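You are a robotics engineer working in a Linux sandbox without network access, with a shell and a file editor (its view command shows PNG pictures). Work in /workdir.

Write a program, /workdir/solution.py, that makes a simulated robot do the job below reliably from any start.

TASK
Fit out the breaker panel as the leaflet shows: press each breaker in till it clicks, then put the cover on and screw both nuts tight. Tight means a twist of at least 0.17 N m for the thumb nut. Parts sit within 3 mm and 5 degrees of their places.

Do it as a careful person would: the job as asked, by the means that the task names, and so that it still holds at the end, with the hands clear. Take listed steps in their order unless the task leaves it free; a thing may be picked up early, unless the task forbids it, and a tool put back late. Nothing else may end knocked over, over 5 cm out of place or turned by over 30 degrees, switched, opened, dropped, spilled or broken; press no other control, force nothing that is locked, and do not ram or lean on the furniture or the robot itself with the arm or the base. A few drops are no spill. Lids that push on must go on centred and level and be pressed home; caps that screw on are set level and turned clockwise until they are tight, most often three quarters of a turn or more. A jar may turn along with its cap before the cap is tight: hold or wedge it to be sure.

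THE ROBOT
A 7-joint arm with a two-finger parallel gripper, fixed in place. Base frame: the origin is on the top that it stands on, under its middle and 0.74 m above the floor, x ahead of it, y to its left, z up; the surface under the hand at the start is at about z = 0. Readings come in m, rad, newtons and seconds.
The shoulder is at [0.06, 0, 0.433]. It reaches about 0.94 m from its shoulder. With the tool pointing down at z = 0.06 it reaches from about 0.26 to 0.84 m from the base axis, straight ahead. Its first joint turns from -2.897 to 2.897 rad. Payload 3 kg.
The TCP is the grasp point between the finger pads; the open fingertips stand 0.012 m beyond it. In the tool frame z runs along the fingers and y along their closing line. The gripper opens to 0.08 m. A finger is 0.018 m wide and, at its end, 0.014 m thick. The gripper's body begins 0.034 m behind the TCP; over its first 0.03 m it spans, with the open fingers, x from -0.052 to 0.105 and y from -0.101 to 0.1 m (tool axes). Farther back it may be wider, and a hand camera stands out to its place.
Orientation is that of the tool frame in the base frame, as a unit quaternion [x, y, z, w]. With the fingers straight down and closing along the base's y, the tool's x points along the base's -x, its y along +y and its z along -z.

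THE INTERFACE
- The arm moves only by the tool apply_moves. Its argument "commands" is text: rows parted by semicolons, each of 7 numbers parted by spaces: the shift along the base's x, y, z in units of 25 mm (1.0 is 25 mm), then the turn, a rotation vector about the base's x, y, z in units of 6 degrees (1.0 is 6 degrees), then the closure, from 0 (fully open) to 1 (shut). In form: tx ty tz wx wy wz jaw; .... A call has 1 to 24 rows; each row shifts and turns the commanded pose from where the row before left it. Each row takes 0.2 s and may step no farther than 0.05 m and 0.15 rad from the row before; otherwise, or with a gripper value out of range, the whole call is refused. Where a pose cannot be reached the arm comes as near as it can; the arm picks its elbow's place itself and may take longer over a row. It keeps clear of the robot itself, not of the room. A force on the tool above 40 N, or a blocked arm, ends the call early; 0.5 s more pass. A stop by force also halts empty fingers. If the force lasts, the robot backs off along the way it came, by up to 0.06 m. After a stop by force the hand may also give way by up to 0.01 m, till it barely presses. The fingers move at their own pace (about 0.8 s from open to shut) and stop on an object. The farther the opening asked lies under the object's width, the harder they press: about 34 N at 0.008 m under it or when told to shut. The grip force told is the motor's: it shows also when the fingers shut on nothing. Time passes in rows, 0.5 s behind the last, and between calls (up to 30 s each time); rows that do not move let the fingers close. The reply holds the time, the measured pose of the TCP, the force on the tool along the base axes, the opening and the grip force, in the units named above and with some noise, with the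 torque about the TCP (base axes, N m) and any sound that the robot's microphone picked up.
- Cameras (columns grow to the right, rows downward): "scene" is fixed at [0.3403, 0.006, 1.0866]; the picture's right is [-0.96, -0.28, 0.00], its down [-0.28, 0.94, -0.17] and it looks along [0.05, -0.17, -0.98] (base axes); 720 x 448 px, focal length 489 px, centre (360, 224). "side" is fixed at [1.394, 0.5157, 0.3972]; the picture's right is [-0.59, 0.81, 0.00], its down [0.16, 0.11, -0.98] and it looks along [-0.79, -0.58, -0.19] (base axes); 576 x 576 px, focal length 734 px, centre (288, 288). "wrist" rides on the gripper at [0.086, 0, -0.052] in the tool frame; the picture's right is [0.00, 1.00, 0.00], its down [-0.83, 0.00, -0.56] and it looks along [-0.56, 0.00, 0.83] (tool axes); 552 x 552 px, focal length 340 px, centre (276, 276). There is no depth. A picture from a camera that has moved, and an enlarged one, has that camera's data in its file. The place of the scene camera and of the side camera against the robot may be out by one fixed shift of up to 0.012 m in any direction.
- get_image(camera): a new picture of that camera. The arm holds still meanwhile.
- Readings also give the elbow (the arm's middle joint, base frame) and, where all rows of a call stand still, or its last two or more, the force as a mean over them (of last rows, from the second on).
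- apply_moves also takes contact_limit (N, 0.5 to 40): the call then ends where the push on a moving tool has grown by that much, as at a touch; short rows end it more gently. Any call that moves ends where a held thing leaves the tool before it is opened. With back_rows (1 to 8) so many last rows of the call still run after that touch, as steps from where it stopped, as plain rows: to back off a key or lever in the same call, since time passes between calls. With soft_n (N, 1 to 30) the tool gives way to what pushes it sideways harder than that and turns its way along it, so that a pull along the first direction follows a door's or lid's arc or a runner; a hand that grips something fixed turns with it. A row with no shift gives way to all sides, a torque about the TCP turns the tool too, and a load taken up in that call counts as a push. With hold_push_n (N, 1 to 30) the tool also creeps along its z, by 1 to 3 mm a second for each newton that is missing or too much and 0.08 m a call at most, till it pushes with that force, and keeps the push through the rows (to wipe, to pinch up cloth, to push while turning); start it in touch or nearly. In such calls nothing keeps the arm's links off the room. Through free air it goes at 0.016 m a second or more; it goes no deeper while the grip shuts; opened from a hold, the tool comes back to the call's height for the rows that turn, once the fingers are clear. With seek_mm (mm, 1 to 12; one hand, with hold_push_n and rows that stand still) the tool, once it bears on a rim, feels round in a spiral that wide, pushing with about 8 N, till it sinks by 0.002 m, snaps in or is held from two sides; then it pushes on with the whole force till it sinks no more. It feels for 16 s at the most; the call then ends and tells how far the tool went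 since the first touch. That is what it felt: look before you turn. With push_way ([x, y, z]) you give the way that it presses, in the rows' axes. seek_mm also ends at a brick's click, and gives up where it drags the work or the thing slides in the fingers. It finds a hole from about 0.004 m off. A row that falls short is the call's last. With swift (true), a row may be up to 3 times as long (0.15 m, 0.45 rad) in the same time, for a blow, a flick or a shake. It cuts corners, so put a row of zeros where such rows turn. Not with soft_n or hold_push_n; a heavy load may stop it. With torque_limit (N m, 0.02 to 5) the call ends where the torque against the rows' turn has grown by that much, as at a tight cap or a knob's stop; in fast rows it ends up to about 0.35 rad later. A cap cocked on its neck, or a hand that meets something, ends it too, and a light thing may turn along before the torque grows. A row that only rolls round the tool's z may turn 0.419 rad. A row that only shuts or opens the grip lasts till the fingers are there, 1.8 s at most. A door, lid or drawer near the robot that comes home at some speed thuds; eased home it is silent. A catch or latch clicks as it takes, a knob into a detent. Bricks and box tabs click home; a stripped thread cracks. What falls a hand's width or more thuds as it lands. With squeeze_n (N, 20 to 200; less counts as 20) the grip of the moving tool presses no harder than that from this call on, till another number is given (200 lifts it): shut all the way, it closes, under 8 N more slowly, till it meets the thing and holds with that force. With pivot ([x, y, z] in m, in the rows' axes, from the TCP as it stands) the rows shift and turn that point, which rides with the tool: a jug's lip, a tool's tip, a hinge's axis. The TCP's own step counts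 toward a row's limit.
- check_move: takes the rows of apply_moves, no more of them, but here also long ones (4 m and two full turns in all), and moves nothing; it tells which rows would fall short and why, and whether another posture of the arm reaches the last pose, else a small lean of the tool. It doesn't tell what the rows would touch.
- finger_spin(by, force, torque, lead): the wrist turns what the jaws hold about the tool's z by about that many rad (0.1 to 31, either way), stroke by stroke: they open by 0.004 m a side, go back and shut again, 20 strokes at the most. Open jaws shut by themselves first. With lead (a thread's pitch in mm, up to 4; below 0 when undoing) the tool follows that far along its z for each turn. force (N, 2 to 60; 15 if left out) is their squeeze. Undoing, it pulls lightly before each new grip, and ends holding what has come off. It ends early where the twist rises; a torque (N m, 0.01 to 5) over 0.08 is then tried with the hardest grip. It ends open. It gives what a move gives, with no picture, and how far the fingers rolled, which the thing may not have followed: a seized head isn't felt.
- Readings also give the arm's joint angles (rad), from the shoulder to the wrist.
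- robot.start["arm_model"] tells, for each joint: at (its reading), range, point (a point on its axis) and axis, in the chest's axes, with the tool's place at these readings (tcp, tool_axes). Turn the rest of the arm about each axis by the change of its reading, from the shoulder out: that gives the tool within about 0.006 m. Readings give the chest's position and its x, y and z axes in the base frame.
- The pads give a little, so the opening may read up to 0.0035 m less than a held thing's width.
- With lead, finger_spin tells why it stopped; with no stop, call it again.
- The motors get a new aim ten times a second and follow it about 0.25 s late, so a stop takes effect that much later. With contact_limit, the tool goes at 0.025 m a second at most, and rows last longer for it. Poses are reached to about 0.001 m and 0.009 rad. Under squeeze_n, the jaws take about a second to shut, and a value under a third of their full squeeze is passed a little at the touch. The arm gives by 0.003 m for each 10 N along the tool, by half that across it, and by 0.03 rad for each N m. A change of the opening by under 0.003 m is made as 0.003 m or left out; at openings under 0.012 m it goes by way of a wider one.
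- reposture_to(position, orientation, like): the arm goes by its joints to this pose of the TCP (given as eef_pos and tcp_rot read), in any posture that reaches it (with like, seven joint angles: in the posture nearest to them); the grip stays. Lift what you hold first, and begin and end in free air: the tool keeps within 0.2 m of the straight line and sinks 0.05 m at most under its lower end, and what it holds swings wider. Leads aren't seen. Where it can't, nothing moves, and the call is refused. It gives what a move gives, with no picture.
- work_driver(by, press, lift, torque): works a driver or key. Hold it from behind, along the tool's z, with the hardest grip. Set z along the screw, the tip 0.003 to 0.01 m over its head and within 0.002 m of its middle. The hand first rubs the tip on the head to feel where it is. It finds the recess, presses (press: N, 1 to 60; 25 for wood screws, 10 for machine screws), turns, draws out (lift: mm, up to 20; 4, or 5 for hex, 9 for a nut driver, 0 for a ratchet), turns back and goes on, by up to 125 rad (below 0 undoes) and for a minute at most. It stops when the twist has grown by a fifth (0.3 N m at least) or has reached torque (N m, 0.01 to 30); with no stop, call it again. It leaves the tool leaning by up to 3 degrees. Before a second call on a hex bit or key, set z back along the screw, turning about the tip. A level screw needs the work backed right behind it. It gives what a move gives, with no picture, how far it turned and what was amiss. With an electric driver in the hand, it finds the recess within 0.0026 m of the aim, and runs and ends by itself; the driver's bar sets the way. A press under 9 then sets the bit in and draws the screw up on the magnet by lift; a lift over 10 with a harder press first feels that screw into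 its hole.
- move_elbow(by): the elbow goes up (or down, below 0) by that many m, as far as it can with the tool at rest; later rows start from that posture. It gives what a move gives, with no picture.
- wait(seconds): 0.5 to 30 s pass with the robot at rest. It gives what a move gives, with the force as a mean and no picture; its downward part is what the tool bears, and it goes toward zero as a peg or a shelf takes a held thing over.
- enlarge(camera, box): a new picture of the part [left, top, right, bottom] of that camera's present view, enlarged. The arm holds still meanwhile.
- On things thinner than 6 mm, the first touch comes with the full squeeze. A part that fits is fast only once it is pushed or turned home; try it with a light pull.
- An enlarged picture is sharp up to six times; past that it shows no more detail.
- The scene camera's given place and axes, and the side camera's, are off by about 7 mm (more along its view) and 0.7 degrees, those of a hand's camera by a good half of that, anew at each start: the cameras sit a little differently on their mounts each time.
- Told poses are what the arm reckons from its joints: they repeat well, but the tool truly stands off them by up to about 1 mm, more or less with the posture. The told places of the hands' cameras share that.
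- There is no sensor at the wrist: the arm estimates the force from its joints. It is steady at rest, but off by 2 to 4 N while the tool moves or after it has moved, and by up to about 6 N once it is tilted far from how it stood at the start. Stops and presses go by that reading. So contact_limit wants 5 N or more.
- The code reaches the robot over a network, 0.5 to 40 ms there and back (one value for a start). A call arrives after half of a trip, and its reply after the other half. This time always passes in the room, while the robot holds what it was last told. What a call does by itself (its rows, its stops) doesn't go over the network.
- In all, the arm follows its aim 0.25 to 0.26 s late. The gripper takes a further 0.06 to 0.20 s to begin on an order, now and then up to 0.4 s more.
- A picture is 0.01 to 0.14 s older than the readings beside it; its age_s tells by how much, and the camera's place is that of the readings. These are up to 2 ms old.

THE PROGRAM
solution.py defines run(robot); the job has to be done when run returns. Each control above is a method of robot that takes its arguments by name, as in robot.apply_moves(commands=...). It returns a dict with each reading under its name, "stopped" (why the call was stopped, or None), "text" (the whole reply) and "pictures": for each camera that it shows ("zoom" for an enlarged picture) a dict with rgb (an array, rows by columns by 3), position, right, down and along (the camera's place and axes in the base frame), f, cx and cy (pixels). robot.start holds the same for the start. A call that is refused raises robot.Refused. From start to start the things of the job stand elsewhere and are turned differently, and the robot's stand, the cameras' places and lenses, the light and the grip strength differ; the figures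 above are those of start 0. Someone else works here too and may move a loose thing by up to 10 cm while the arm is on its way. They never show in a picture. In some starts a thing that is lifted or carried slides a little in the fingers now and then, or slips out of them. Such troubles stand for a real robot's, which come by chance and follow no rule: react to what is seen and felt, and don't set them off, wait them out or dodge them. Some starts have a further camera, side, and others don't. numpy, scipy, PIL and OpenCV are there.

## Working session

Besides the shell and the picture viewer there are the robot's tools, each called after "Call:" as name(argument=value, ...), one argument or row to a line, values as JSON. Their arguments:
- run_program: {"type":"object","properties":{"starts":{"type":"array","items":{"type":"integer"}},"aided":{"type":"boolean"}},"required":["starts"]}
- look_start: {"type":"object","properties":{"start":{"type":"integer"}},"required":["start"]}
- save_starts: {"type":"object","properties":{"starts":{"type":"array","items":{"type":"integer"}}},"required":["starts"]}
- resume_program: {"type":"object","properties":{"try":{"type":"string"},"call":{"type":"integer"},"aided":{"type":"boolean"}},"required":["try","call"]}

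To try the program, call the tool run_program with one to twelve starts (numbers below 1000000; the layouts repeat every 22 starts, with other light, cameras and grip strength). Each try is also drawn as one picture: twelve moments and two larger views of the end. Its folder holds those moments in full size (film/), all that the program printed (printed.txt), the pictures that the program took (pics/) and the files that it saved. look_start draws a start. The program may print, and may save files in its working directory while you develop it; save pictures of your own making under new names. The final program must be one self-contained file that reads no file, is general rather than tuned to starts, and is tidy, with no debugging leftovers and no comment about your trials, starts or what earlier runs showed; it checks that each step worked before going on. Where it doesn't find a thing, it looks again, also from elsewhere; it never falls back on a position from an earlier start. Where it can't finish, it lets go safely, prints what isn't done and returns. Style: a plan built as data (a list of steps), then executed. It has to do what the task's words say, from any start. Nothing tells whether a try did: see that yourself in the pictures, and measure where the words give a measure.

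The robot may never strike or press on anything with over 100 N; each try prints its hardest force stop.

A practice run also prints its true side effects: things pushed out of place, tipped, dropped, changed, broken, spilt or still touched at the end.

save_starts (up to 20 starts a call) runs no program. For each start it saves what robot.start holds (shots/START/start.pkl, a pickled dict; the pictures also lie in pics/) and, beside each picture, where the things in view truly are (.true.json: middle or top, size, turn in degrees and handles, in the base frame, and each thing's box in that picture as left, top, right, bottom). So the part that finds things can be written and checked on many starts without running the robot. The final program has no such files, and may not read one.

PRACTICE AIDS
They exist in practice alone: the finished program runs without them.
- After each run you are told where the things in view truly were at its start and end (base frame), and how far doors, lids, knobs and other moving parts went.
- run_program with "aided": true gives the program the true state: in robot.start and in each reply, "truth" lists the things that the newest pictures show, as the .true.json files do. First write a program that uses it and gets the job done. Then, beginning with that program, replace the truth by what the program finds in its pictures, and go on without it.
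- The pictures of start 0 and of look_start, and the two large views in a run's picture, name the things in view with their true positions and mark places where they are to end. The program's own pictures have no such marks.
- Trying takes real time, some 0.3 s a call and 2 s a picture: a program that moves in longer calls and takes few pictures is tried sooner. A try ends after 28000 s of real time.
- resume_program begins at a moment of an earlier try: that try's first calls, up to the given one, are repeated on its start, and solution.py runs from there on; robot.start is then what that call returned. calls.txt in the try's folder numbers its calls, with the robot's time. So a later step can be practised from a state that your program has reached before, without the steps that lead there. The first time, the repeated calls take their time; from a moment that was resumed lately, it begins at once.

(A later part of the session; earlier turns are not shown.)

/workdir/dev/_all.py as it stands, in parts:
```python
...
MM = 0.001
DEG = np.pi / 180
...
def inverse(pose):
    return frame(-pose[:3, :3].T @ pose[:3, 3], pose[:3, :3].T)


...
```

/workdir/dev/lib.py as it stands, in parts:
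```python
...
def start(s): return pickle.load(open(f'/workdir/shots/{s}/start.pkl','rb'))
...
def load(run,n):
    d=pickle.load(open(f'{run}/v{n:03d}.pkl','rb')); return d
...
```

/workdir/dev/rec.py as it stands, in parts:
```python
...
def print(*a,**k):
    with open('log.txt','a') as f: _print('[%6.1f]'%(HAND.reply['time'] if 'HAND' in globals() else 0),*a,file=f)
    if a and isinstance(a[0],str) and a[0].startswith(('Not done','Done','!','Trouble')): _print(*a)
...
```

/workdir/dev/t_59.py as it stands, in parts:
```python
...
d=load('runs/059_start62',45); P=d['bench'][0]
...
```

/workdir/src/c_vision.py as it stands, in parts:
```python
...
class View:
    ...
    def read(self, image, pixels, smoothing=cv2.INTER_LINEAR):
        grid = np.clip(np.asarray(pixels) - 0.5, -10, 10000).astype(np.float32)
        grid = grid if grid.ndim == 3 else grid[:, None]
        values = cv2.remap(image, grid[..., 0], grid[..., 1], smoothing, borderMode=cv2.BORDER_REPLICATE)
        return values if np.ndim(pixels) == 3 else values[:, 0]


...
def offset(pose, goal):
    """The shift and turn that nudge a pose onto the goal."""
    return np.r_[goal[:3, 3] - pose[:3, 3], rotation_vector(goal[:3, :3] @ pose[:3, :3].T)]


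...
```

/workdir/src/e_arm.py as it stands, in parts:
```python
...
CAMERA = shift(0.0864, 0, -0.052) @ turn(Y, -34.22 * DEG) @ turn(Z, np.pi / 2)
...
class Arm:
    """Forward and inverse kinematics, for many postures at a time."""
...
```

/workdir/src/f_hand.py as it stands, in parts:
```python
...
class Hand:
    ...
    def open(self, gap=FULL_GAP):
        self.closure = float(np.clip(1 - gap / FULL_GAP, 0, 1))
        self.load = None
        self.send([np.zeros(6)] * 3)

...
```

```bash
cd /workdir && cat src/n_fit.py src/z_run.py; cat dev/e15.py; cat dev/lib.py
```

```text
# ---------------------------------------------------------------- fitting the parts

TWIST = 0.32      # N m asked of a thumb nut; it counts as tight from about half of that


def go_over(hand, bench, seats, held, rise):
    """Bring the tool, which holds a part at that pose, over the seat that suits the arm best; gives that seat."""
    obstacles = bench.obstacles(hand.load and hand.load.part)
    tools = np.array([bench.panel @ seat @ inverse(held) for seat in seats])
    joints, strain = hand.arm.postures(tools, obstacles, onward=[shift(z=rise) @ tools])
    best = np.argmin(strain + 0.2 * np.abs(joints[:, 6] - hand.joints[6]))
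    if not np.isfinite(strain[best]):
        raise Trouble("its place is out of reach in this grip")
    hand.travel(posture_near(hand, shift(z=rise) @ tools[best], joints[best]), obstacles, bench.depth)
    bench.sighted = bench.panel
    return seats[best]


def line_up(hand, bench, seat, rise):
    """Bring the held part over its seat, by a fresh picture of it and the panel; gives the tool's pose at the seat."""
    view, part = regard_load(hand), hand.load.part
    blinds = [*bench.blinds(part)[2:], (hand.pose @ hand.load.pose, part.shape.solids)]
    found = fit([view], PANEL, bench.panel, leeway(1.5 * MM, 0.15 * DEG, 0.6 * MM, 0.05 * DEG), blinds, 2 * MM)
    dbg('  panel', found.support, found.points, mm(inverse(bench.panel) @ found.pose))
    if found.support > 0.8 and found.points > 100:
        bench.sighted = found.pose
    tool = bench.sighted @ seat @ inverse(hand.load.pose)
    hand.lower(shift(z=rise) @ tool, 5 * MM)
    return tool


def height_over(hand, tool):
    return hand.pose[2, 3] - tool[2, 3]


def sits(part, goal):
    """Whether a part is within 3 mm of its place all over."""
    hull = part.shape.hull
    outline = [(0, 0, 0), (0, 0, 0.04)] if part.kind == "nut" else corners([np.min(hull, (0, 1)), np.max(hull, (0, 1))])
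    return np.linalg.norm(carry(part.pose, outline) - carry(goal, outline), axis=1).max() < 3 * MM


def seen_seated(views, bench, part, goal):
    """Whether the pictures show the part in its place."""
    blinds, spin = bench.blinds(part), 1e-3 if part.kind == "nut" else 3 * DEG
    slack = leeway(3 * MM, spin, 5 * MM, spin)
    free = search(views, part.shape, goal, slack, blinds, (4,))
    exact = fit(views, part.shape, goal, slack / 6, blinds, 2 * MM)
    dbg('after', part.kind, 'v', _count[0], free.support, free.points, mm(inverse(goal) @ free.pose), 'exact', exact.support, mm(inverse(goal) @ exact.pose))
    found = exact if exact.support > free.support - 0.08 else free
    return found.support > 0.5 and sits(replace(part, pose=found.pose), goal)


def confirm(hand, bench, part, seat):
    """Rise with open fingers and make sure, from there or else from several sides, that the part sits in its place."""
    part.pose = goal = bench.panel @ seat
    hand.move(shift(z=HOVER) @ hand.pose, contact_limit=10)
    views = [hand.look()]
    while not seen_seated(views, bench, part, goal):
        view = len(views) < 3 and go_and_look(hand, bench, part.middle, 0.3 if part.kind == "cover" else 0.2, unlike=views)
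        if not view:
            raise Lost(part, "is not seen to sit in its place")
        views.append(view)
    if part.kind in POLES and not hand.latched:
        raise Lost(part, "was heard to come loose")
    part.fitted = True


def press_in(hand, bench, seat):
    """Lower the held breaker beside its neighbour and press it onto its stab; tells whether it clicked."""
    hand.latched = False
    tool = line_up(hand, bench, seat @ shift(1.2 * MM * (seat[0, 3] < 3 * PITCH)), 80 * MM)
    if hand.lower(shift(z=16 * MM) @ tool, 5 * MM) > 3 * MM:
        return False
    tool = line_up(hand, bench, seat, 13 * MM)
    hand.move(shift(z=-1 * MM) @ tool, 3 * MM, contact_limit=8)
    dbg('  touch', height_over(hand, tool) / MM, hand.force)
    for _ in range(14):
        if hand.latched or height_over(hand, tool) > 4 * MM and hand.force[2] > 10:
            break
        if hand.send([np.r_[-1.5 * MM * Z, 0, 0, 0], np.zeros(6)]):
            break
    dbg('  pressed', hand.latched, height_over(hand, tool) / MM, hand.force)
    return hand.latched


def fit_breaker(hand, bench, colour, seat):
    part = fetch(hand, bench, colour, seat)
    go_over(hand, bench, [seat], hand.load.pose, 95 * MM)
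    for aside in (0, 0.6 * MM, -0.6 * MM):
        if press_in(hand, bench, seat @ shift(aside)):
            let_go(hand)
            return confirm(hand, bench, part, seat)
        hand.move(shift(z=80 * MM) @ bench.panel @ seat @ inverse(hand.load.pose), 8 * MM)
    raise Trouble("the breaker did not click in")


def fit_cover(hand, bench, seat):
    """Lower the cover over the studs and the breakers onto the rim, a little to one side wherever it catches."""
    part = bench.part_in(seat)
    if part and sits(part, bench.panel @ seat):
        part.pose, part.fitted = bench.panel @ seat, True
        return
    part = fetch(hand, bench, "cover", seat)
    go_over(hand, bench, [seat], hand.load.pose, 38 * MM)
    line_up(hand, bench, seat, 26 * MM)
    for x, y in ((0, 0), (0, 0), (0, 1), (1, 0), (-1, 0), (0, -1), (1, 1), (-1, 1), (1, -1), (-1, -1), (0, 0)):
        tool = line_up(hand, bench, seat @ shift(x * MM, y * MM), 18 * MM)
        hand.move(shift(z=5 * MM) @ tool, 1 * MM, contact_limit=5)
        dbg('  lowered', x, y, height_over(hand, tool) / MM, hand.force)
        if height_over(hand, tool) < 8 * MM:
            break
        hand.move(shift(z=7 * MM) @ hand.pose, 3 * MM)
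    hand.lower(shift(z=-2 * MM) @ tool, 1.5 * MM)
    dbg('  laid', height_over(hand, tool) / MM, hand.force)
    let_go(hand)
    confirm(hand, bench, part, seat)


def all_round(seat):
    return [seat @ turn(Z, yaw * DEG) for yaw in range(0, 360, 30)]


def start_nut(hand, bench, seat):
    """Set a nut on the tip of its stud, and keep hold of it."""
    nut = fetch(hand, bench, "nut", seat)
    seat = go_over(hand, bench, all_round(seat), hand.load.pose, 38 * MM)
    line_up(hand, bench, seat, 20 * MM)
    for _ in range(3):
        tool = line_up(hand, bench, seat, 15 * MM)
        hand.move(shift(z=-2 * MM) @ tool, 1.5 * MM, contact_limit=5)
        dbg('  nut touch', height_over(hand, tool) / MM, hand.force, mm(inverse(tool) @ hand.pose))
        if height_over(hand, tool) > 9 * MM:
            hand.send([np.zeros(6)] * 3, hold_push_n=6, seek_mm=3)
            dbg('  nut sought', height_over(hand, tool) / MM, hand.force, mm(inverse(tool) @ hand.pose))
        if height_over(hand, tool) < 9 * MM:
            nut.pose, nut.fitted, hand.load = bench.panel @ seat, True, None
            return nut
        hand.move(shift(z=10 * MM) @ hand.pose, 3 * MM)
    raise Trouble("the nut does not go onto its stud")


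def spin(hand, **options):
    """Turn a nut clockwise; tells whether its twist rose to the torque asked."""
    stopped = hand.note(hand.robot.finger_spin(lead=1, **options))
    hand.closure = 1 - hand.gap / FULL_GAP
    return "twist" in (stopped or "")


def close_in(hand, stud):
    """Set the open fingers square round the nut on a stud; gives the nut's height on it, or None if it isn't seen."""
    height = np.clip(height_over(hand, stud) - NUT_GRIP, 0, 5 * MM)
    found = search([hand.look()], NUT, stud @ shift(z=height), leeway(1 * MM, 1e-3, 6 * MM), (), (3,))
    dbg('  nut at', _count[0], found.support, mm(inverse(stud) @ found.pose))
    if found.support < 0.6 or np.linalg.norm((found.pose - stud)[:2, 3]) > 3 * MM:
        return None
    hand.lower(flat(*found.pose[:2, 3], heading(-hand.pose[:3, 0]), found.pose[2, 3] + NUT_GRIP) @ DOWN, 4 * MM)
    return found.pose[2, 3] - stud[2, 3]


def fit_nut(hand, bench, seat):
    """Run a nut down its stud and twist it tight."""
    nut = bench.part_in(seat)
    if nut:
        nut.fitted = True
        hand.open(2 * NUT_RADIUS + 12 * MM)
        go_over(hand, bench, all_round(seat), inverse(shift(z=NUT_GRIP) @ DOWN), 55 * MM)
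        if close_in(hand, bench.panel @ seat) is None:
            raise Lost(nut, "is not on its stud")
    nut = nut or start_nut(hand, bench, seat)
    for _ in range(9):
        stiff = spin(hand, by=12, force=20, torque=0.1)
        height = close_in(hand, bench.panel @ seat)
        if height is None:
            raise Trouble("the nut is not seen on its stud")
        if (stiff or height < 0.8 * MM) and spin(hand, by=3, force=60, torque=TWIST):
            if height > 2.5 * MM:
                raise Trouble("the nut jams before it is down")
            return confirm(hand, bench, nut, seat)
    raise Trouble("the nut does not get tight")


# ---------------------------------------------------------------- the plan

@dataclass
class Step:
    name: str
    action: callable
    details: tuple = ()


def slots(*numbers):
    """The seat of a breaker in these slots, in the panel's frame."""
    return shift((np.mean(numbers) - 4.5) * PITCH, 0, TRAY_Z)


def stud_foot(side):
    return shift(*np.array(STUDS[side]) * MM, RIM_Z + PLATE)


PLAN = [
    Step("finding the panel and the parts", survey),
    Step("the red breaker in slots 1 and 2", fit_breaker, ("red", slots(1, 2))),
    Step("the green breaker in slot 3", fit_breaker, ("green", slots(3))),
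    Step("the blue breaker in slot 4", fit_breaker, ("blue", slots(4))),
    Step("the green breaker in slot 5", fit_breaker, ("green", slots(5))),
    Step("the yellow breaker in slots 6 and 7", fit_breaker, ("yellow", slots(6, 7))),
    Step("the blue breaker in slot 8", fit_breaker, ("blue", slots(8))),
    Step("the cover", fit_cover, (shift(z=RIM_Z),)),
    Step("the front nut", fit_nut, (stud_foot("front"),)),
    Step("the back nut", fit_nut, (stud_foot("back"),)),
]
ATTEMPTS = 14      # for each step


def withdraw(hand, bench):
    """Rise clear of the panel and the parts."""
    if hand.pose[2, 3] < bench.level + 0.13:
        hand.move(shift(z=min(0.1, bench.level + 0.17 - hand.pose[2, 3])) @ hand.pose, 5 * MM, contact_limit=12)


def set_down_here(hand, bench):
    """Lower whatever the shut fingers hold till it bears on something, and let go."""
    hand.lower(shift(z=bench.level + TIP + 3 * MM - hand.pose[2, 3]) @ hand.pose, 3 * MM)
    hand.ease()
    hand.open(hand.gap + 10 * MM)


def recover(hand, bench, trouble):
    """Get clear, put down what is held, and look for what is lost."""
    hand.send([np.zeros(6)] * 4)
    if not hand.load and hand.closure == 1 and hand.gap > 2 * MM:
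        set_down_here(hand, bench)
    withdraw(hand, bench)
    if hand.load:
        put_back(hand, bench)
    if isinstance(trouble, Lost):
        look_again(hand, bench, trouble.part)


def carry_out(hand, bench, step):
    """Do one step, starting it afresh after each trouble; tells whether it is done."""
    trouble = None
    for _ in range(ATTEMPTS):
        try:
            if trouble:
                recover(hand, bench, trouble)
            step.action(hand, bench, *step.details)
            return True
        except Exception as error:
            print(f"Trouble with {step.name}: {error}.")
            dbg('!', __import__('traceback').format_exc()) if not isinstance(error, Trouble) else None
            trouble = error
    return False


def leave(hand, bench):
    """Leave nothing in the fingers, and the hand clear of the work."""
    with suppress(Exception):
        recover(hand, bench, None)
    with suppress(Exception):
        if hand.load:
            set_down_here(hand, bench)
    with suppress(Exception):
        withdraw(hand, bench)


def run(robot):
    hand, bench, to_do = Hand(robot), Bench(), list(PLAN)
    while to_do and carry_out(hand, bench, to_do[0]):
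        to_do.pop(0)
    leave(hand, bench)
    print(f"Not done: {', '.join(step.name for step in to_do)}." if to_do else "Done: the panel is fitted out.")
PLAN=PLAN[:1]
ATTEMPTS=3
import glob,pickle,json,os,time
import numpy as np
np.set_printoptions(precision=3,suppress=True,linewidth=200)
exec(compile(''.join(open(f).read() for f in sorted(glob.glob('/workdir/src/*.py'))),'/workdir/dev/_all.py','exec'))
open('/workdir/dev/_all.py','w').write(''.join(open(f).read() for f in sorted(glob.glob('/workdir/src/*.py'))))
def start(s): return pickle.load(open(f'/workdir/shots/{s}/start.pkl','rb'))
def truth(s):
    th={}
    for f in glob.glob(f'/workdir/shots/{s}/pics/*.true.json'):
        for t in json.load(open(f))['things']: th.setdefault((t['name'],tuple(t['centre'])),t)
    return list(th.values())
def overlay(view,items,im=None,scale=1):
    if im is None: im=cv2.resize(view.rgb[...,::-1].copy(),None,fx=scale,fy=scale,interpolation=cv2.INTER_CUBIC)
    for shape,pose in items:
        m=match_edges(view,shape,pose,2,())
        if not m: continue
        u=view.project(carry(pose,m[0]))
        for p,q,w in zip(u,m[1],m[3]):
            c=(0,255,0) if w>0.3 and np.linalg.norm(p-q)<1 else (255,0,255)
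            cv2.rectangle(im,(int(p[0]*scale),int(p[1]*scale)),(int(p[0]*scale),int(p[1]*scale)+1),c,-1)
    return im
def load(run,n):
    d=pickle.load(open(f'{run}/v{n:03d}.pkl','rb')); return d
def mkview(d,mount=None):
    v=View(d['picture'],d.get('cast',CAST[0])); v.rgb=d['picture']['rgb']; v.told=d.get('bias',np.eye(4))@v.told; v.pose=v.told@(d['mount'] if mount is None else mount)
    v.blinds=[(d['pose'],[solid+[[-1.5*MM],[1.5*MM]] for solid in fingers(d['gap'])])]
    return v
def views_of(run): return [pickle.load(open(f,'rb')) for f in sorted(glob.glob(run+'/v*.pkl'))]
SURV={int(r.split('start')[1]):r for r in sorted(glob.glob('/workdir/runs/00[89]_start*'))}
def six(m): return np.r_[m[:3,3]*1000,rotation_vector(m[:3,:3])*1000]
def mm(p): return (np.r_[p[:3,3]*1000,rotation_vector(p[:3,:3])/DEG]).round(2)
def dbg(*a): print(*[round(float(x),3) if isinstance(x,(float,np.floating)) else x for x in a])
def bench_of(d):
    b=Bench(); b.panel=d['bench'][0]; b.leaflet=d['bench'][1]; b.parts=[Part(k,p,fitted=f) for k,p,f in d['bench'][2]]; return b

CAST=[0.0]
def set_cast(run):
    V=[load(run,n) for n in range(1,6)]; e=load(run,12); CAST[0]=colour_cast([mkview(d,e['mount']) for d in V],e['bench'][0])
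```

```bash
cd /workdir && ls runs | tail -20 && cat runs/058_start62/printed.txt | cut -c1-200 | head -60; cut -c1-220 runs/059_start62/log.txt | head -150
```

```text
057_start3246
057_start3353
057_start3356
057_start3463
057_start3488
057_start3510
057_start53
058_start56
058_start57
058_start58
058_start59
058_start60
058_start61
058_start62
058_start63
058_start64
058_start65
058_start75
058_start78
059_start62
Trouble with the green breaker in slot 3: the green part has fallen.
Trouble with the green breaker in slot 5: the green part is not seen to sit in its place.
Trouble with the green breaker in slot 5: the breaker did not click in.
Trouble with the green breaker in slot 5: the green part is not seen to sit in its place.
Trouble with the yellow breaker in slots 6 and 7: the yellow part has fallen.
Trouble with the yellow breaker in slots 6 and 7: the yellow part has fallen.
Trouble with the yellow breaker in slots 6 and 7: the yellow part has fallen.
Trouble with the yellow breaker in slots 6 and 7: the breaker did not click in.
Trouble with the yellow breaker in slots 6 and 7: the breaker did not click in.
Trouble with the yellow breaker in slots 6 and 7: the yellow part has fallen.
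Trouble with the yellow breaker in slots 6 and 7: the yellow part was not reached, as the hand met something.
Trouble with the blue breaker in slot 8: the blue part is not seen to sit in its place.
Trouble with the blue breaker in slot 8: the blue part is not seen to sit in its place.
Trouble with the blue breaker in slot 8: the arm declines its way: it found no way there; nothing moved.
Trouble with the blue breaker in slot 8: the blue part is not seen to sit in its place.
Done: the panel is fitted out.
[   8.8] far look 0.954 [-1.05  6.23 -5.32 -0.08 -0.24  0.57]
[  56.1] calibrated [-0.11  0.6  -6.9   0.07  0.25  0.57] [ 248.23 -293.18    1.26   -0.32    0.44 -179.84]
[  56.1] missing []
[  56.1] grips for seat [np.float64(0.01), np.float64(0.76)] 2
[  56.1] pick red w 0.044 lean 20.193 cost 1.337 play 0.014 roll 0.0 at [ 0.55   -0.2359  0.0249] 
[  73.1]   hover v 23 True 0.603 [ 0.76 -0.2  -0.23 -0.37  0.01 -0.11]
[  81.0]   shut 0.044 41.9 [ 1.1 -0.6  1. ] [ 0.17 -0.37 -0.78 -0.05 -0.31  0.  ]
[  81.0]   lift [-0.015  0.     0.05 ]
[  83.2]   slid? 0.764 0.924 [ 0.97 -1.08  0.76 -0.3  -0.06 -0.23]
[  83.2]   in hand v 24 0.924 325 [ 0.97 -1.08  0.76 -0.3  -0.06 -0.23] gap 0.044 [ 0.9 -0.2 -2.6]
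[  95.8]   in hand v 25 0.89 329 [-0.2  -0.04  0.05 -0.05  0.25  0.  ] gap 0.044 [ 0.7  0.  -0.5]
[  99.7]    [apply_moves t=101.5] stopped in row 7: the force on the tool changed by as much as was asked; the commanded pose now lies on the row's line, as far along as the tool got STOPPED [0.9, 1.5, 2.7]
[ 102.6]   put [-0.2079  0.2771 -0.1121] [1.  1.5 2.3]
[ 106.6]   stands v 28 True 0.701 [-0.45  1.47 -0.21  0.07  0.05 -0.15]
[ 106.6] pick red w 0.044 lean 0.081 cost 0.073 play 0.014 roll 0.0 at [ 0.4262 -0.0674  0.038 ] 
[ 114.2]   hover v 30 True 0.694 [ 0.78  2.72 -1.6   0.    0.02  0.46]
[ 122.2]   shut 0.044 41.9 [-1.   0.5  5.3] [ 0.54 -0.55  0.36 -0.05  0.48  0.06]
[ 124.4]   in hand v 31 0.856 333 [-0.33 -0.92 -0.68  0.08 -0.61  0.01] gap 0.044 [-0.4 -0.7 -2.6]
[ 133.9]   slid? 0.257 0.792 [-0.   -0.13  3.68 -0.34  0.21  0.13]
[ 133.9]   in hand v 32 0.792 327 [-0.   -0.13  3.68 -0.34  0.21  0.13] gap 0.044 [ 0.7  0.9 -2.2]
[ 133.9]   panel 0.946 418 [-0.53  0.64 -0.09 -0.01 -0.01  0.02]
[ 136.3]    [apply_moves t=139.9] stopped in row 14: the held thing left the tool; the commanded pose is now the measured one STOPPED [0.3, 0.4, 1.3]
[ 141.0] Trouble with the red breaker in slots 1 and 2: the red part has fallen.
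[ 142.3]    [apply_moves t=143.3] stopped in row 3: the force on the tool changed by as much as was asked; the commanded pose now lies on the row's line, as far along as the tool got STOPPED [0.2, -0.9, 2.0]
[ 167.6]    groups 4 [(3, array([ 0.325, -0.294,  0.069]))]
[ 167.6]     tumbled 0.84 [0.54, 0.54, 0.53, 0.53, 0.53, 0.53, 0.53, 0.53]
[ 167.6]    made out red 0.535 False [ 0.3254 -0.2927  0.0521] 0.005
[ 167.6] grips for seat [np.float64(0.01), np.float64(0.76)] 2
[ 167.6] pick red w 0.044 lean 0.005 cost 0.256 play 0.014 roll 0.0 at [ 0.3254 -0.2927  0.0521] astray
[ 188.8]   hover v 37 True 1.0 [0. 0. 0. 0. 0. 0.]
[ 196.3]   shut 0.044 42.2 [ 0.5 -0.1  2.1] [-0.39  0.13 -0.16 -0.34  0.23  0.35]
[ 198.5]   in hand v 38 0.711 336 [-0.26 -0.78 -0.11  1.14  0.06 -0.55] gap 0.044 [ 1.1 -0.3 -1.2]
[ 202.1]   in hand v 39 0.778 336 [ 0.05 -0.15  0.02 -0.07 -0.33  0.11] gap 0.044 [ 0.4 -0.4 -2.5]
[ 202.1]   panel 0.945 424 [-0.82  0.4  -0.26 -0.01 -0.01  0.04]
[ 207.8]   in hand v 40 0.748 337 [-0.03  0.07 -0.07  0.03  0.38 -0.06] gap 0.044 [ 1.6 -0.2 -0.9]
[ 207.8]   panel 0.895 339 [-1.7   0.27 -0.52 -0.02 -0.01 -0.  ]
[ 209.7]    [apply_moves t=211.2] stopped in row 5: the force on the tool changed by as much as was asked; the commanded pose now lies on the row's line, as far along as the tool got STOPPED [0.2, -0.1, -1.4]
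[ 212.3]   touch 4.808 [ 0.3  0.  -1.3]
[ 218.8]    [apply_moves t=219.7] heard: snap  [-4.7, 1.6, 20.6]
[ 219.7]   pressed True 0.208 [-4.7  1.6 20.6]
[ 226.5] after red v 41 0.867 290 [-1.21 -0.11  0.39 -0.45  0.36 -0.27] exact 0.764 [-0.59  0.04  0.54 -0.28 -0.23 -0.21]
[ 226.5] grips for seat [np.float64(0.09), np.float64(0.94)] 2
[ 226.5] pick green w 0.076 lean 29.89 cost 2.783 play 0.014 roll 0.0 at [ 0.5165 -0.14    0.0122] 
[ 237.3]   hover v 42 True 0.707 [ 0.44 -0.93 -3.83 -0.03 -0.06 -0.07]
[ 245.0]   shut 0.076 41.6 [-0.7  0.7  2.2] [-0.42  0.39  0.39 -0.1   0.05 -0.11]
[ 247.2]   in hand v 43 0.937 432 [ 1.14 -0.98 -0.7  -0.34 -0.6  -0.09] gap 0.076 [-0.5  0.3 -1.2]
[ 255.9]   slid? 0.411 0.968 [ 1.11 -0.08  1.34 -0.07 -2.89  0.07]
[ 255.9]   in hand v 44 0.968 428 [ 1.11 -0.08  1.34 -0.07 -2.89  0.07] gap 0.076 [ 1.  -0.1  0.3]
[ 261.9]    [apply_moves t=263.4] stopped in row 5: the force on the tool changed by as much as was asked; the commanded pose now lies on the row's line, as far along as the tool got STOPPED [1.1, -0.1, 1.9]
[ 264.5]   put [0.7815 0.4194 0.2661] [ 1.4 -0.1  1. ]
[ 268.5]   stands v 45 True 0.703 [-0.61  0.92 -0.39  0.08  0.07  0.23]
[ 268.5] pick green w 0.044 lean 0.105 cost 0.099 play 0.014 roll 0.0 at [ 0.4868 -0.067   0.0379] 
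[ 278.2]   hover v 46 True 0.699 [-0.56  1.42 -1.21 -0.07  0.09  0.34]
[ 285.6]   shut 0.043 42.0 [-0.2  0.   1.9] [ 0.06  0.63  0.26  0.12  0.07 -0.17]
[ 287.8]   in hand v 47 0.72 293 [ 0.62 -0.83 -0.18 -0.08 -0.22  0.28] gap 0.043 [-0.4 -0.2 -0.2]
[ 299.6]   slid? 0.306 0.783 [ 0.05 -0.06  6.44 -0.13 -0.16 -0.08]
[ 299.6]   in hand v 48 0.783 284 [ 0.05 -0.06  6.44 -0.13 -0.16 -0.08] gap 0.043 [ 1.  -0.2 -0.1]
[ 299.6]   panel 0.921 528 [-0.81  0.15 -0.17 -0.02 -0.01  0.04]
[ 305.0]   in hand v 49 0.73 284 [-0.05 -0.16  0.06 -0.19  0.06 -0.13] gap 0.043 [0.  0.4 0.6]
[ 305.0]   panel 0.888 427 [-0.56  0.64 -0.11 -0.03 -0.02  0.12]
[ 306.7]    [apply_moves t=308.6] stopped in row 6: the force on the tool changed by as much as was asked; the commanded pose now lies on the row's line, as far along as the tool got STOPPED [-0.1, -0.7, 0.4]
[ 309.7]   touch 0.492 [-0.1 -0.4  0.1]
[ 309.7]    [apply_moves t=311.3] heard: snap  [0.9, -0.5, 5.9]
[ 311.3]   pressed True -0.708 [ 0.9 -0.5  5.9]
[ 318.5] after green v 50 0.818 235 [-0.42  0.48 -0.36 -0.32 -0.29  0.06] exact 0.827 [-0.26  0.39  0.04 -0.34 -0.17  0.07]
[ 318.5] grips for seat [np.float64(0.18), np.float64(0.86)] 2
[ 318.5] pick blue w 0.044 lean 0.473 cost 0.259 play 0.014 roll 0.0 at [ 0.3309 -0.1706  0.0373] 
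[ 325.9]   hover v 53 True 0.786 [ 2.95  4.46 -0.49  0.32 -0.14 -0.22]
[ 325.9] pick blue w 0.044 lean 0.216 cost 0.254 play 0.014 roll 0.0 at [ 0.3358 -0.172   0.0368] 
[ 339.1]   hover v 54 True 0.675 [ 1.47 -3.57 -0.56 -0.12 -0.02 -0.17]
[ 346.0]   shut 0.043 41.7 [-0.2  0.6  2.2] [ 0.35  0.07 -1.01  0.04  0.11  0.18]
[ 346.0]    [apply_moves t=347.9] stopped in row 8: the held thing left the tool; the commanded pose is now the measured one STOPPED [0.3, -0.6, -0.2]
[ 349.0] Trouble with the blue breaker in slot 4: the blue part has fallen.
[ 369.2]    groups 3 [(3, array([ 0.333, -0.172,  0.052]))]
[ 369.2]     tumbled 0.781 [0.41, 0.41, 0.41, 0.41, 0.41, 0.41, 0.41, 0.41]
[ 394.6]    groups 6 [(3, array([ 0.333, -0.172,  0.052])), (3, array([ 0.333, -0.172,  0.054])), (3, array([ 0.331, -0.172,  0.058])), (3, array([ 0.331, -0.172,  0.055])), (3, array([ 0.334, -0.172,  0.054])), (3, arra
[ 394.6]     tumbled 0.781 [0.35, 0.35, 0.35, 0.35, 0.35, 0.35, 0.35, 0.35]
[ 394.6]     tumbled 0.783 [0.37, 0.37, 0.37, 0.37, 0.37, 0.36, 0.36, 0.36]
[ 394.6]     tumbled 0.783 [0.37, 0.37, 0.37, 0.37, 0.37, 0.37, 0.37, 0.37]
[ 394.6]     tumbled 0.782 [0.37, 0.37, 0.37, 0.37, 0.37, 0.37, 0.37, 0.37]
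[ 444.9]    groups 3 [(3, array([ 0.333, -0.172,  0.051]))]
[ 444.9]     tumbled 0.773 [0.41, 0.4, 0.4, 0.4, 0.4, 0.4, 0.4, 0.4]
[ 484.9]    groups 6 [(3, array([ 0.333, -0.172,  0.051])), (3, array([ 0.332, -0.171,  0.056])), (3, array([ 0.332, -0.172,  0.053])), (3, array([ 0.332, -0.171,  0.055])), (3, array([ 0.333, -0.171,  0.054])), (3, arra
[ 484.9]     tumbled 0.773 [0.31, 0.3, 0.3, 0.3, 0.29, 0.29, 0.29, 0.29]
[ 484.9]     tumbled 0.819 [0.37, 0.36, 0.36, 0.36, 0.36, 0.36, 0.36, 0.36]
[ 484.9]     tumbled 0.775 [0.32, 0.31, 0.31, 0.31, 0.31, 0.31, 0.31, 0.31]
[ 484.9]     tumbled 0.815 [0.34, 0.34, 0.34, 0.34, 0.34, 0.34, 0.34, 0.34]
[ 632.5]    groups 3 [(3, array([ 0.335, -0.172,  0.054]))]
[ 632.5]     tumbled 0.789 [0.49, 0.49, 0.48, 0.48, 0.47, 0.47, 0.47, 0.47]
[ 632.5]    made out blue 0.49 False [ 0.3361 -0.1709  0.033 ] 0.005
[ 632.5] grips for seat [np.float64(0.18), np.float64(0.86)] 2
[ 632.5] pick blue w 0.044 lean 0.005 cost 0.916 play 0.014 roll 0.0 at [ 0.3361 -0.1709  0.033 ] astray
[ 658.5]   hover v 94 True 1.0 [0. 0. 0. 0. 0. 0.]
[ 667.3]   shut 0.043 42.2 [1.1 1.7 5.9] [-0.43  0.46 -1.6  -0.39 -0.13 -0.29]
[ 669.5]   slid? 0.295 0.872 [-0.33 -0.73 -2.6   0.25 -0.39  0.22]
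[ 669.5]   in hand v 95 0.872 293 [-0.33 -0.73 -2.6   0.25 -0.39  0.22] gap 0.043 [-0.9  1.3  0.1]
[ 689.6]   in hand v 96 0.739 293 [-0.28 -0.08  0.22 -0.06  0.49  0.04] gap 0.043 [-0.9  1.4 -0.6]
[ 689.6]   panel 0.414 414 [-0.31  1.44 -0.48 -0.   -0.    0.01]
[ 695.2]   slid? 0.492 0.682 [ 1.1  -0.16  2.13 -0.24 -2.33 -0.21]
[ 695.2]   in hand v 97 0.682 289 [ 1.1  -0.16  2.13 -0.24 -2.33 -0.21] gap 0.043 [0.7 1.2 0.4]
[ 695.2]   panel 0.368 301 [-0.57 -0.04  0.08 -0.    0.01 -0.02]
[ 697.4]    [apply_moves t=699.0] stopped in row 6: the force on the tool changed by as much as was asked; the commanded pose now lies on the row's line, as far along as the tool got STOPPED [-0.2, 2.1, -0.2]
[ 700.1]   touch 5.176 [-0.1  2.1 -0.2]
[ 707.5]    [apply_moves t=708.4] heard: snap  [4.1, 2.7, 21.2]
[ 708.4]   pressed True -0.724 [ 4.1  2.7 21.2]
[ 714.9] after blue v 98 0.929 112 [-0.65  3.52  0.01  0.18 -0.48 -0.66] exact 0.53 [-0.34 -0.18 -0.48  0.21 -0.32 -0.14]
[ 720.8] after blue v 99 0.647 333 [ 0.39  1.8  -1.16  0.49 -0.72 -0.46] exact 0.489 [-0.07  0.74 -0.85 -0.44 -0.18 -0.22]
[ 720.8] grips for seat [np.float64(0.28), np.float64(0.76)] 2
[ 720.8] pick green w 0.044 lean 30.07 cost 1.386 play 0.014 roll 0.0 at [ 0.3323 -0.0051  0.0142] 
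[ 732.1]   hover v 101 True 0.632 [-0.95 -0.2   0.29  0.43 -0.03 -0.05]
[ 739.3]   shut 0.043 42.0 [1.2 1.7 2.1] [-0.52 -0.08  0.18 -0.16 -0.29  0.11]
[ 741.5]   in hand v 102 0.944 189 [ 2.28 -0.02 -1.5  -0.14  0.34 -0.18] gap 0.043 [ 0.3  1.5 -0.6]
[ 749.1]   in hand v 103 0.931 189 [-0.15  0.01  0.18  0.04  0.05 -0.04] gap 0.043 [ 0.3  1.1 -1.3]
[ 753.2]    [apply_moves t=754.4] stopped in row 4: the force on the tool changed by as much as was asked; the commanded pose now lies on the row's line, as far along as the tool got STOPPED [0.7, 0.3, 0.5]
[ 755.5]   put [-1.0115  0.3276  2.249 ] [0.6 0.4 0.3]
[ 759.5]   stands v 104 True 0.659 [-0.66 -2.31 -0.46  0.01  0.09  0.09]
[ 759.5] pick green w 0.044 lean 0.087 cost 0.425 play 0.014 roll 0.0 at [ 0.4109 -0.0511  0.0378] 
[ 765.5]   hover v 105 True 0.72 [ 1.8  -0.32 -1.16 -0.13  0.02 -0.02]
[ 771.8]   shut 0.043 42.0 [0.4 0.1 1.6] [-0.5  -0.58  0.85 -0.42 -0.08  0.22]
[ 774.0]   in hand v 106 0.767 292 [-0.51 -0.8  -0.81  0.12  0.49 -0.12] gap 0.043 [-0.1  2.3 -0.5]
[ 786.6]   in hand v 107 0.731 292 [ 0.07 -0.2   0.03 -0.05 -0.1  -0.11] gap 0.043 [1.8 1.8 1. ]
[ 786.6]   panel 0.469 549 [-0.6   0.29  0.92 -0.01 -0.01  0.06]
[ 792.6]   in hand v 108 0.738 292 [ 0.35 -0.01 -0.31 -0.11 -0.17 -0.09] gap 0.043 [ 0.2  0.7 -0.5]
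[ 792.6]   panel 0.315 483 [-0.6   0.42 -0.32  0.   -0.02  0.03]
[ 794.9]    [apply_moves t=796.3] stopped in row 5: the force on the tool changed by as much as was asked; the commanded pose now lies on the row's line, as far along as the tool got STOPPED [0.5, 1.1, 2.4]
[ 797.4]   touch 6.781 [0.5 1.4 2. ]
[ 800.2]   pressed False 6.481 [ 0.8 -0.3 12.8]
[ 802.9]   in hand v 109 0.757 292 [-0.29 -0.04  0.28  0.02 -0.06  0.07] gap 0.043 [ 0.1  1.  -1.1]
[ 802.9]   panel 0.373 484 [-0.25  0.34  0.81 -0.   -0.    0.02]
[ 807.8]   in hand v 110 0.679 291 [ 0.35 -0.02 -0.39 -0.11 -0.05  0.01] gap 0.043 [0.6 1.5 0.5]
[ 807.8]   panel 0.304 476 [-0.47  0.37 -0.22 -0.   -0.02  0.02]
[ 809.5]    [apply_moves t=811.0] stopped in row 5: the force on the tool changed by as much as was asked; the commanded pose now lies on the row's line, as far along as the tool got STOPPED [1.4, 1.3, 0.3]
[ 812.1]   touch 6.291 [ 2.6 -0.7  0.7]
[ 819.5]    [apply_moves t=820.4] heard: snap  [2.4, -4.2, 25.8]
[ 820.4]   pressed True -0.909 [ 2.4 -4.2 25.8]
[ 827.2] after green v 111 0.75 244 [-0.03  4.13 -0.79  0.06 -0.51  0.23] exact 0.531 [ 0.01 -0.01 -0.06  0.08  0.06  0.1 ]
[ 831.4] after green v 112 0.627 411 [ 0.02  2.88 -0.46  0.43 -0.29 -0.19] exact 0.515 [-0.24 -0.04 -0.56  0.15 -0.14  0.06]
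[ 835.9] after green v 113 0.575 471 [ 0.08  4.12 -1.39  0.09 -1.24  0.35] exact 0.393 [-0.46 -0.11 -1.06  0.13 -0.45  0.31]
[ 835.9] Trouble with the green breaker in slot 5: the green part is not seen to sit in its place.
[ 851.5]    groups 4 [(3, array([ 0.236, -0.294,  0.069]))]
[ 851.5]     tumbled 0.83 [0.56, 0.56, 0.56, 0.56, 0.56, 0.56, 0.56, 0.56]
[ 851.5]    made out green 0.564 False [ 0.2361 -0.2937  0.0511] 0.002
[ 851.5] grips for seat [np.float64(0.28), np.float64(0.76)] 2
[ 851.5] pick green w 0.044 lean 0.002 cost 1.498 play 0.014 roll 0.0 at [ 0.2361 -0.2937  0.0511] astray
[ 870.4]   hover v 120 True 1.0 [0. 0. 0. 0. 0. 0.]
[ 876.8]   shut 0.043 42.0 [-1.5 -4.3  1. ] [-0.17 -2.95  0.64  0.46  0.34 -0.04]
[ 876.8]   lift [0.   0.   0.09]
[ 876.8]    [apply_moves t=880.0] heard: pop  [0.6, 1.2, -0.6]
[ 880.0]   in hand v 121 0.758 289 [-0.49 -0.77  0.39  0.48 -0.41 -0.05] gap 0.043 [ 0.6  1.2 -0.6]
[ 882.1]   in hand v 122 0.776 289 [-0.04 -0.18  0.02 -0.19  0.02 -0.15] gap 0.043 [ 0.4  2.  -0.3]
```

```bash
cd /workdir && cat > dev/t_63.py <<'EOF'
exec(open('dev/lib.py').read())
np.set_printoptions(precision=2,suppress=True,linewidth=220)
out=pickle.load(open('dev/o62.pkl','rb')); d=load('runs/059_start62',45); P=d['bench'][0]; M=d['mount']
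class R: pass
r=R(); r.start=start(18); arm=Arm(r.start)
print(arm.low,arm.high)
for n,told,c,q in out:
    T=told@inverse(CAMERA)
    print(n,q,'lean %.0f'%(np.arccos(min(1,-T[2,2]))/DEG),T[:3,3],offset(P,told@M@c)[:3]/MM)
EOF
python3 dev/t_63.py | head -90; cat dev/t_59.py dev/t_60.py | head -80
```

```text
[-2.76 -1.63 -2.76  0.62 -2.76 -0.48 -3.55] [2.76 1.63 2.76 2.94 2.76 3.02 1.98]
1 [-1.04 -0.29  0.04  2.66  0.02  1.07  0.03] lean 17 [ 0.24 -0.28  0.32] [0.34 0.51 0.12]
2 [-0.98 -0.14 -0.    2.92 -0.    0.36  1.57] lean 0 [ 0.25 -0.28  0.22] [ 0.44 -0.36 -0.33]
3 [-0.93 -0.14 -0.06  2.92 -0.02  0.36  0.  ] lean 0 [ 0.25 -0.28  0.22] [ 0.49  0.44 -0.35]
5 [-0.91 -0.14 -0.07  2.92 -0.03  0.36 -3.14] lean 0 [ 0.25 -0.28  0.22] [-0.25 -0.17 -0.23]
10 [-1.29 -0.14 -0.04  2.7  -0.48  1.08 -0.47] lean 34 [ 0.07 -0.32  0.27] [-0.95 -0.14 -0.22]
11 [-0.5  -0.16 -0.02  2.7   0.    1.2   0.01] lean 34 [ 0.3  -0.13  0.27] [-0.77 -1.49 -0.13]
15 [-0.39  0.1   0.06  2.33  0.06  1.01  0.15] lean 17 [ 0.49 -0.14  0.28] [-0.43 -1.06 -0.33]
20 [-0.77  0.36  0.02  1.95  0.08  1.12  0.24] lean 17 [ 0.47 -0.37  0.28] [-0.52 -0.18  0.28]
26 [ 0.27  0.85  0.04  1.96 -0.71  1.49 -0.2 ] lean 70 [ 0.46 -0.    0.09] [ 0.65 -1.64  2.39]
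29 [ 0.06  0.25 -0.16  2.77  0.31  0.13  1.68] lean 0 [ 0.43 -0.07  0.14] [0.82 0.06 0.24]
32 [-1.08  0.16  0.22  2.73 -0.15  0.28 -0.72] lean 1 [ 0.32 -0.29  0.17] [ 0.46 -0.58 -0.04]
33 [-0.96 -0.05  0.21  2.56 -0.25  0.86 -0.57] lean 17 [ 0.33 -0.29  0.27] [-0.97  0.15  0.65]
34 [-0.7   0.23 -0.03  2.5  -0.31  0.66 -0.46] lean 17 [ 0.36 -0.29  0.18] [-0.12 -1.28  0.92]
37 [-1.1   0.23  0.21  2.72 -0.24  0.21 -0.67] lean 0 [ 0.32 -0.29  0.16] [ 0.27 -0.61 -0.07]
38 [-1.03  0.32  0.13  2.69 -0.3   0.14 -0.61] lean 0 [ 0.32 -0.29  0.13] [ 0.33 -0.88 -0.13]
39 [-0.56  0.16 -0.25  2.72  0.17  0.29 -0.95] lean 1 [ 0.32 -0.29  0.18] [ 0.77 -0.33 -0.25]
40 [-0.73  0.44 -0.04  2.64  0.36  0.09 -1.12] lean 1 [ 0.32 -0.29  0.1 ] [ 1.13 -0.37 -0.45]
41 [-0.63  0.24 -0.15  2.7   0.26  0.23 -1.02] lean 2 [ 0.33 -0.29  0.15] [ 1.11  0.04 -0.29]
48 [-1.2   0.11  0.26  2.8  -0.15  0.24 -0.81] lean 1 [ 0.29 -0.29  0.18] [ 0.71 -0.05 -0.23]
49 [-1.01  0.4   0.01  2.73 -0.35  0.02 -0.65] lean 0 [ 0.29 -0.29  0.1 ] [ 0.53 -0.66 -0.29]
50 [-1.15  0.17  0.2   2.79 -0.21  0.2  -0.76] lean 1 [ 0.29 -0.29  0.16] [ 0.4  -0.4  -0.32]
51 [-0.91  0.46  0.49  2.43  2.51 -0.37  1.42] lean 0 [ 0.33 -0.17  0.14] [ 5.72 -1.73 -0.59]
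54 [-0.19  0.47 -0.52  2.42 -2.47 -0.38 -0.02] lean 0 [ 0.34 -0.17  0.14] [ 2.98 -4.91  0.92]
55 [-0.07  0.03 -0.14  2.52 -0.43  1.1  -0.43] lean 34 [ 0.4  -0.13  0.26] [-0.88 -2.17  1.28]
58 [-0.25  0.25 -0.    2.54 -0.54  0.87 -0.32] lean 34 [ 0.39 -0.14  0.17] [ 0.18 -2.16  1.07]
59 [-0.48 -0.03 -0.13  2.94 -0.18  0.31 -0.43] lean 5 [ 0.32 -0.17  0.18] [ 0.39 -0.94 -1.1 ]
60 [-0.95  0.29  0.54  2.5   2.56 -0.37  1.15] lean 5 [ 0.33 -0.18  0.19] [ 5.73 -2.08  0.35]
61 [ 0.02  0.16  0.06  2.65  2.46 -0.44 -0.86] lean 15 [ 0.33 -0.08  0.21] [ 6.62 -0.02 -2.33]
62 [-0.88 -0.07 -0.02  2.84  0.5   0.53 -2.4 ] lean 15 [ 0.28 -0.25  0.21] [ 1.29  0.27 -0.08]
64 [-0.56  0.15  0.01  2.4  -0.01  0.87 -3.16] lean 15 [ 0.44 -0.23  0.24] [-0.13 -3.02  2.78]
65 [-0.7   0.02 -0.17  2.58  0.25  0.76 -2.64] lean 15 [ 0.33 -0.29  0.24] [-0.34 -0.65  1.13]
67 [-0.69  0.31  0.02  2.43  0.24  0.98  0.18] lean 34 [ 0.37 -0.2   0.17] [ 0.18 -0.62 -0.59]
70 [-0.94  0.01  0.18  2.72  0.32  0.62 -2.61] lean 15 [ 0.33 -0.24  0.21] [ 0.77 -0.07  0.71]
71 [-1.11  0.15 -0.05  2.67 -2.47 -0.44  0.82] lean 15 [ 0.25 -0.19  0.21] [ 0.54 -4.91 -0.46]
73 [-0.73  0.02 -0.07  2.63  0.16  1.08  0.13] lean 34 [ 0.29 -0.2   0.23] [ 0.45 -0.2  -0.18]
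75 [-0.8  -0.05 -0.21  2.65  0.01  0.84  0.03] lean 17 [ 0.25 -0.3   0.24] [ 0.14 -0.02  0.37]
76 [-0.61  0.25 -0.05  2.25 -0.04  0.94 -0.11] lean 17 [ 0.44 -0.3   0.24] [-0.2  -0.58  0.24]
79 [-1.11  0.25 -0.04  2.24 -0.03  0.94 -0.08] lean 17 [ 0.25 -0.44  0.24] [0.08 0.34 1.27]
80 [-0.85  0.48  0.01  1.87 -0.11  1.08 -0.25] lean 17 [ 0.44 -0.44  0.24] [-0.57  0.17  0.9 ]
82 [-1.56 -0.21 -0.05  2.9  -0.04  1.04 -0.01] lean 34 [ 0.05 -0.21  0.23] [ 0.92 -0.03  0.41]
84 [-1.54  0.19 -0.05  2.39 -0.01  1.16 -0.02] lean 34 [ 0.05 -0.37  0.23] [0.73 0.54 1.32]
87 [-1.55  0.16 -0.04  2.37  0.    0.91 -0.03] lean 17 [ 0.05 -0.44  0.24] [0.64 1.02 2.07]
88 [-0.34 -0.04 -0.05  2.77 -0.16  0.66 -3.39] lean 15 [ 0.37 -0.13  0.21] [ 0.66 -2.52  2.12]
89 [-0.35  0.36 -0.05  2.17  0.07  0.87 -3.06] lean 15 [ 0.53 -0.19  0.21] [-0.31 -2.74  2.41]
90 [-0.38  0.26 -0.02  2.52 -0.27  0.94 -0.18] lean 34 [ 0.36 -0.16  0.17] [ 0.18 -1.8   0.24]
91 [ 1.33  0.94 -1.5   2.92  1.39  0.98 -0.97] lean 5 [ 0.29 -0.16  0.18] [ 1.86  0.89 -1.49]
92 [-0.81  0.22  0.38  2.6   2.64 -0.34  1.6 ] lean 5 [ 0.29 -0.17  0.18] [ 5.69 -2.32 -0.32]
96 [-0.6   0.45 -0.48  2.3  -2.68 -0.48 -1.46] lean 0 [ 0.26 -0.29  0.17] [ 1.4  -5.2  -0.61]
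98 [-0.69  0.48 -0.43  2.32 -2.57 -0.43 -1.61] lean 2 [ 0.26 -0.3   0.15] [ 0.94 -4.72 -0.45]
99 [-0.8   0.16 -0.06  2.66 -0.41  0.55 -0.48] lean 17 [ 0.29 -0.29  0.17] [-0.32 -1.12  0.29]
107 [-0.51  0.44 -0.67  2.38 -2.51 -0.49  1.43] lean 1 [ 0.23 -0.29  0.18] [ 0.57 -4.51 -0.8 ]
108 [-0.78  0.61 -0.42  2.36 -2.31 -0.32  1.22] lean 0 [ 0.24 -0.29  0.1 ] [ 0.7  -4.16 -0.96]
109 [-0.53  0.48 -0.66  2.4  -2.42 -0.45  1.35] lean 0 [ 0.24 -0.29  0.16] [ 0.45 -4.43 -0.71]
110 [-0.76  0.6  -0.45  2.38 -2.25 -0.33  1.14] lean 0 [ 0.23 -0.29  0.1 ] [ 0.59 -4.09 -0.93]
111 [-0.5   0.51 -0.7   2.4  -2.36 -0.46  1.29] lean 0 [ 0.23 -0.29  0.15] [ 0.3  -4.37 -0.78]
112 [-0.61  0.22 -0.07  2.65 -0.88  0.72 -0.4 ] lean 34 [ 0.29 -0.26  0.16] [ 0.05 -2.42  0.52]
113 [-1.54  0.15  0.33  2.7  -2.6  -0.   -0.72] lean 17 [ 0.22 -0.27  0.17] [ 1.38 -4.66 -0.03]
114 [-0.67 -0.09  0.07  2.69 -0.66  0.95 -0.62] lean 34 [ 0.3  -0.25  0.26] [-1.18 -1.8   0.8 ]
117 [-0.7   0.18  0.01  2.66 -0.88  0.75 -0.41] lean 34 [ 0.29 -0.26  0.17] [ 0.03 -2.17  0.73]
118 [-1.02  0.02 -0.09  2.88 -0.36  0.24 -1.28] lean 5 [ 0.22 -0.3   0.19] [-0.2   0.06 -0.28]
119 [-0.94  0.02 -0.12  2.86  0.01  0.35 -0.01] lean 5 [ 0.23 -0.29  0.18] [ 0.67  0.16 -0.18]
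120 [-0.51  0.5  -0.68  2.39 -2.39 -0.46  1.32] lean 0 [ 0.24 -0.29  0.16] [ 0.4  -4.31 -0.71]
121 [-0.45  0.48 -0.74  2.39 -2.43 -0.5   1.36] lean 1 [ 0.24 -0.29  0.17] [ 0.28 -4.26 -1.03]
122 [-0.6   0.43 -0.54  2.35 -2.68 -0.48  1.62] lean 1 [ 0.24 -0.29  0.18] [ 1.06 -4.84 -1.05]
123 [-0.77  0.61 -0.41  2.33 -2.4  -0.34  1.32] lean 1 [ 0.23 -0.29  0.1 ] [ 0.9  -4.17 -0.81]
124 [-0.55  0.49 -0.63  2.37 -2.49 -0.46  1.43] lean 1 [ 0.23 -0.29  0.16] [ 0.52 -4.51 -0.83]
125 [-0.76  0.61 -0.43  2.36 -2.33 -0.33  1.24] lean 1 [ 0.23 -0.29  0.1 ] [ 0.75 -4.14 -0.85]
126 [-0.48  0.5  -0.69  2.38 -2.44 -0.47  1.39] lean 1 [ 0.23 -0.29  0.16] [ 0.39 -4.3  -0.77]
127 [-0.69  0.62 -0.49  2.36 -2.27 -0.35  1.2 ] lean 1 [ 0.24 -0.29  0.1 ] [ 0.57 -3.9  -0.95]
exec(open('dev/lib.py').read())
from scipy.optimize import least_squares
out=pickle.load(open('dev/o62.pkl','rb'))
d=load('runs/059_start62',45); P=d['bench'][0]
class R: pass
r=R(); r.start=start(18); arm=Arm(r.start)
def res(x,sel,joints=False):
    o=[]
    for n,told,c,q in sel:
        if joints: told=arm.tools(q+x[12:])[0]@inverse(arm.tools(q)[0])@told
        e=offset(nudged(P,x[6:12]),told@twist(x[:6])@c); o.append(np.r_[e[:3]/MM,e[3:]/DEG*2])
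    return np.r_[np.concatenate(o),x[12:]/DEG*.3]
for joints in (False,True):
    s=least_squares(res,np.zeros(19),args=(out,joints),x_scale=1e-3)
    print(mm(twist(s.x[:6])),mm(nudged(P,s.x[6:12])),s.x[12:]/DEG); R_=s.fun[:-7].reshape(-1,6); print('rms',R_.std(0))
    for (n,_,_,q),e in list(zip(out,R_))[::3]: print(n,e.round(1),q.round(1))
exec(open('dev/lib.py').read())
import sys
runs=sorted(glob.glob('runs/04[34]_start*'))[int(sys.argv[1])::2]
for run in runs:
    N=len(glob.glob(run+'/v*.pkl'))
    if N<60: continue
    e=load(run,50); P=e['bench'][0]; out=[]
    for n in range(1,N+1):
        d=load(run,n)
        if d['picture']['f']>400: continue
        v=mkview(d,e['mount']); b=bench_of(load(run,max(n,35)))
        if any(p.kind=='cover' and p.fitted for p in b.parts): break
        if v.shows(carry(P,PANEL.edges).mean(1)).mean()<.3: continue
        bl=b.blinds()[2:]
        if d['load']: bl=bl+[(d['pose']@d['load'][0],SHAPES[d['load'][1]].solids)]
        for x,y in((0,0),(3,3),(-3,-3)):
            f=search([v],PANEL,P@shift(x*MM,y*MM),leeway(4*MM,1*DEG,4*MM,1*DEG),bl,(4,))
            if f.support>.88 or f.points<250: break
        if f.points>250 and f.support>.88: out.append((n,v.told,inverse(v.pose)@f.pose,d['joints']))
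    pickle.dump((out,P,e['mount']),open('dev/o_%s.pkl'%run.split('start')[1],'wb')); print(run,len(out),flush=True)
```

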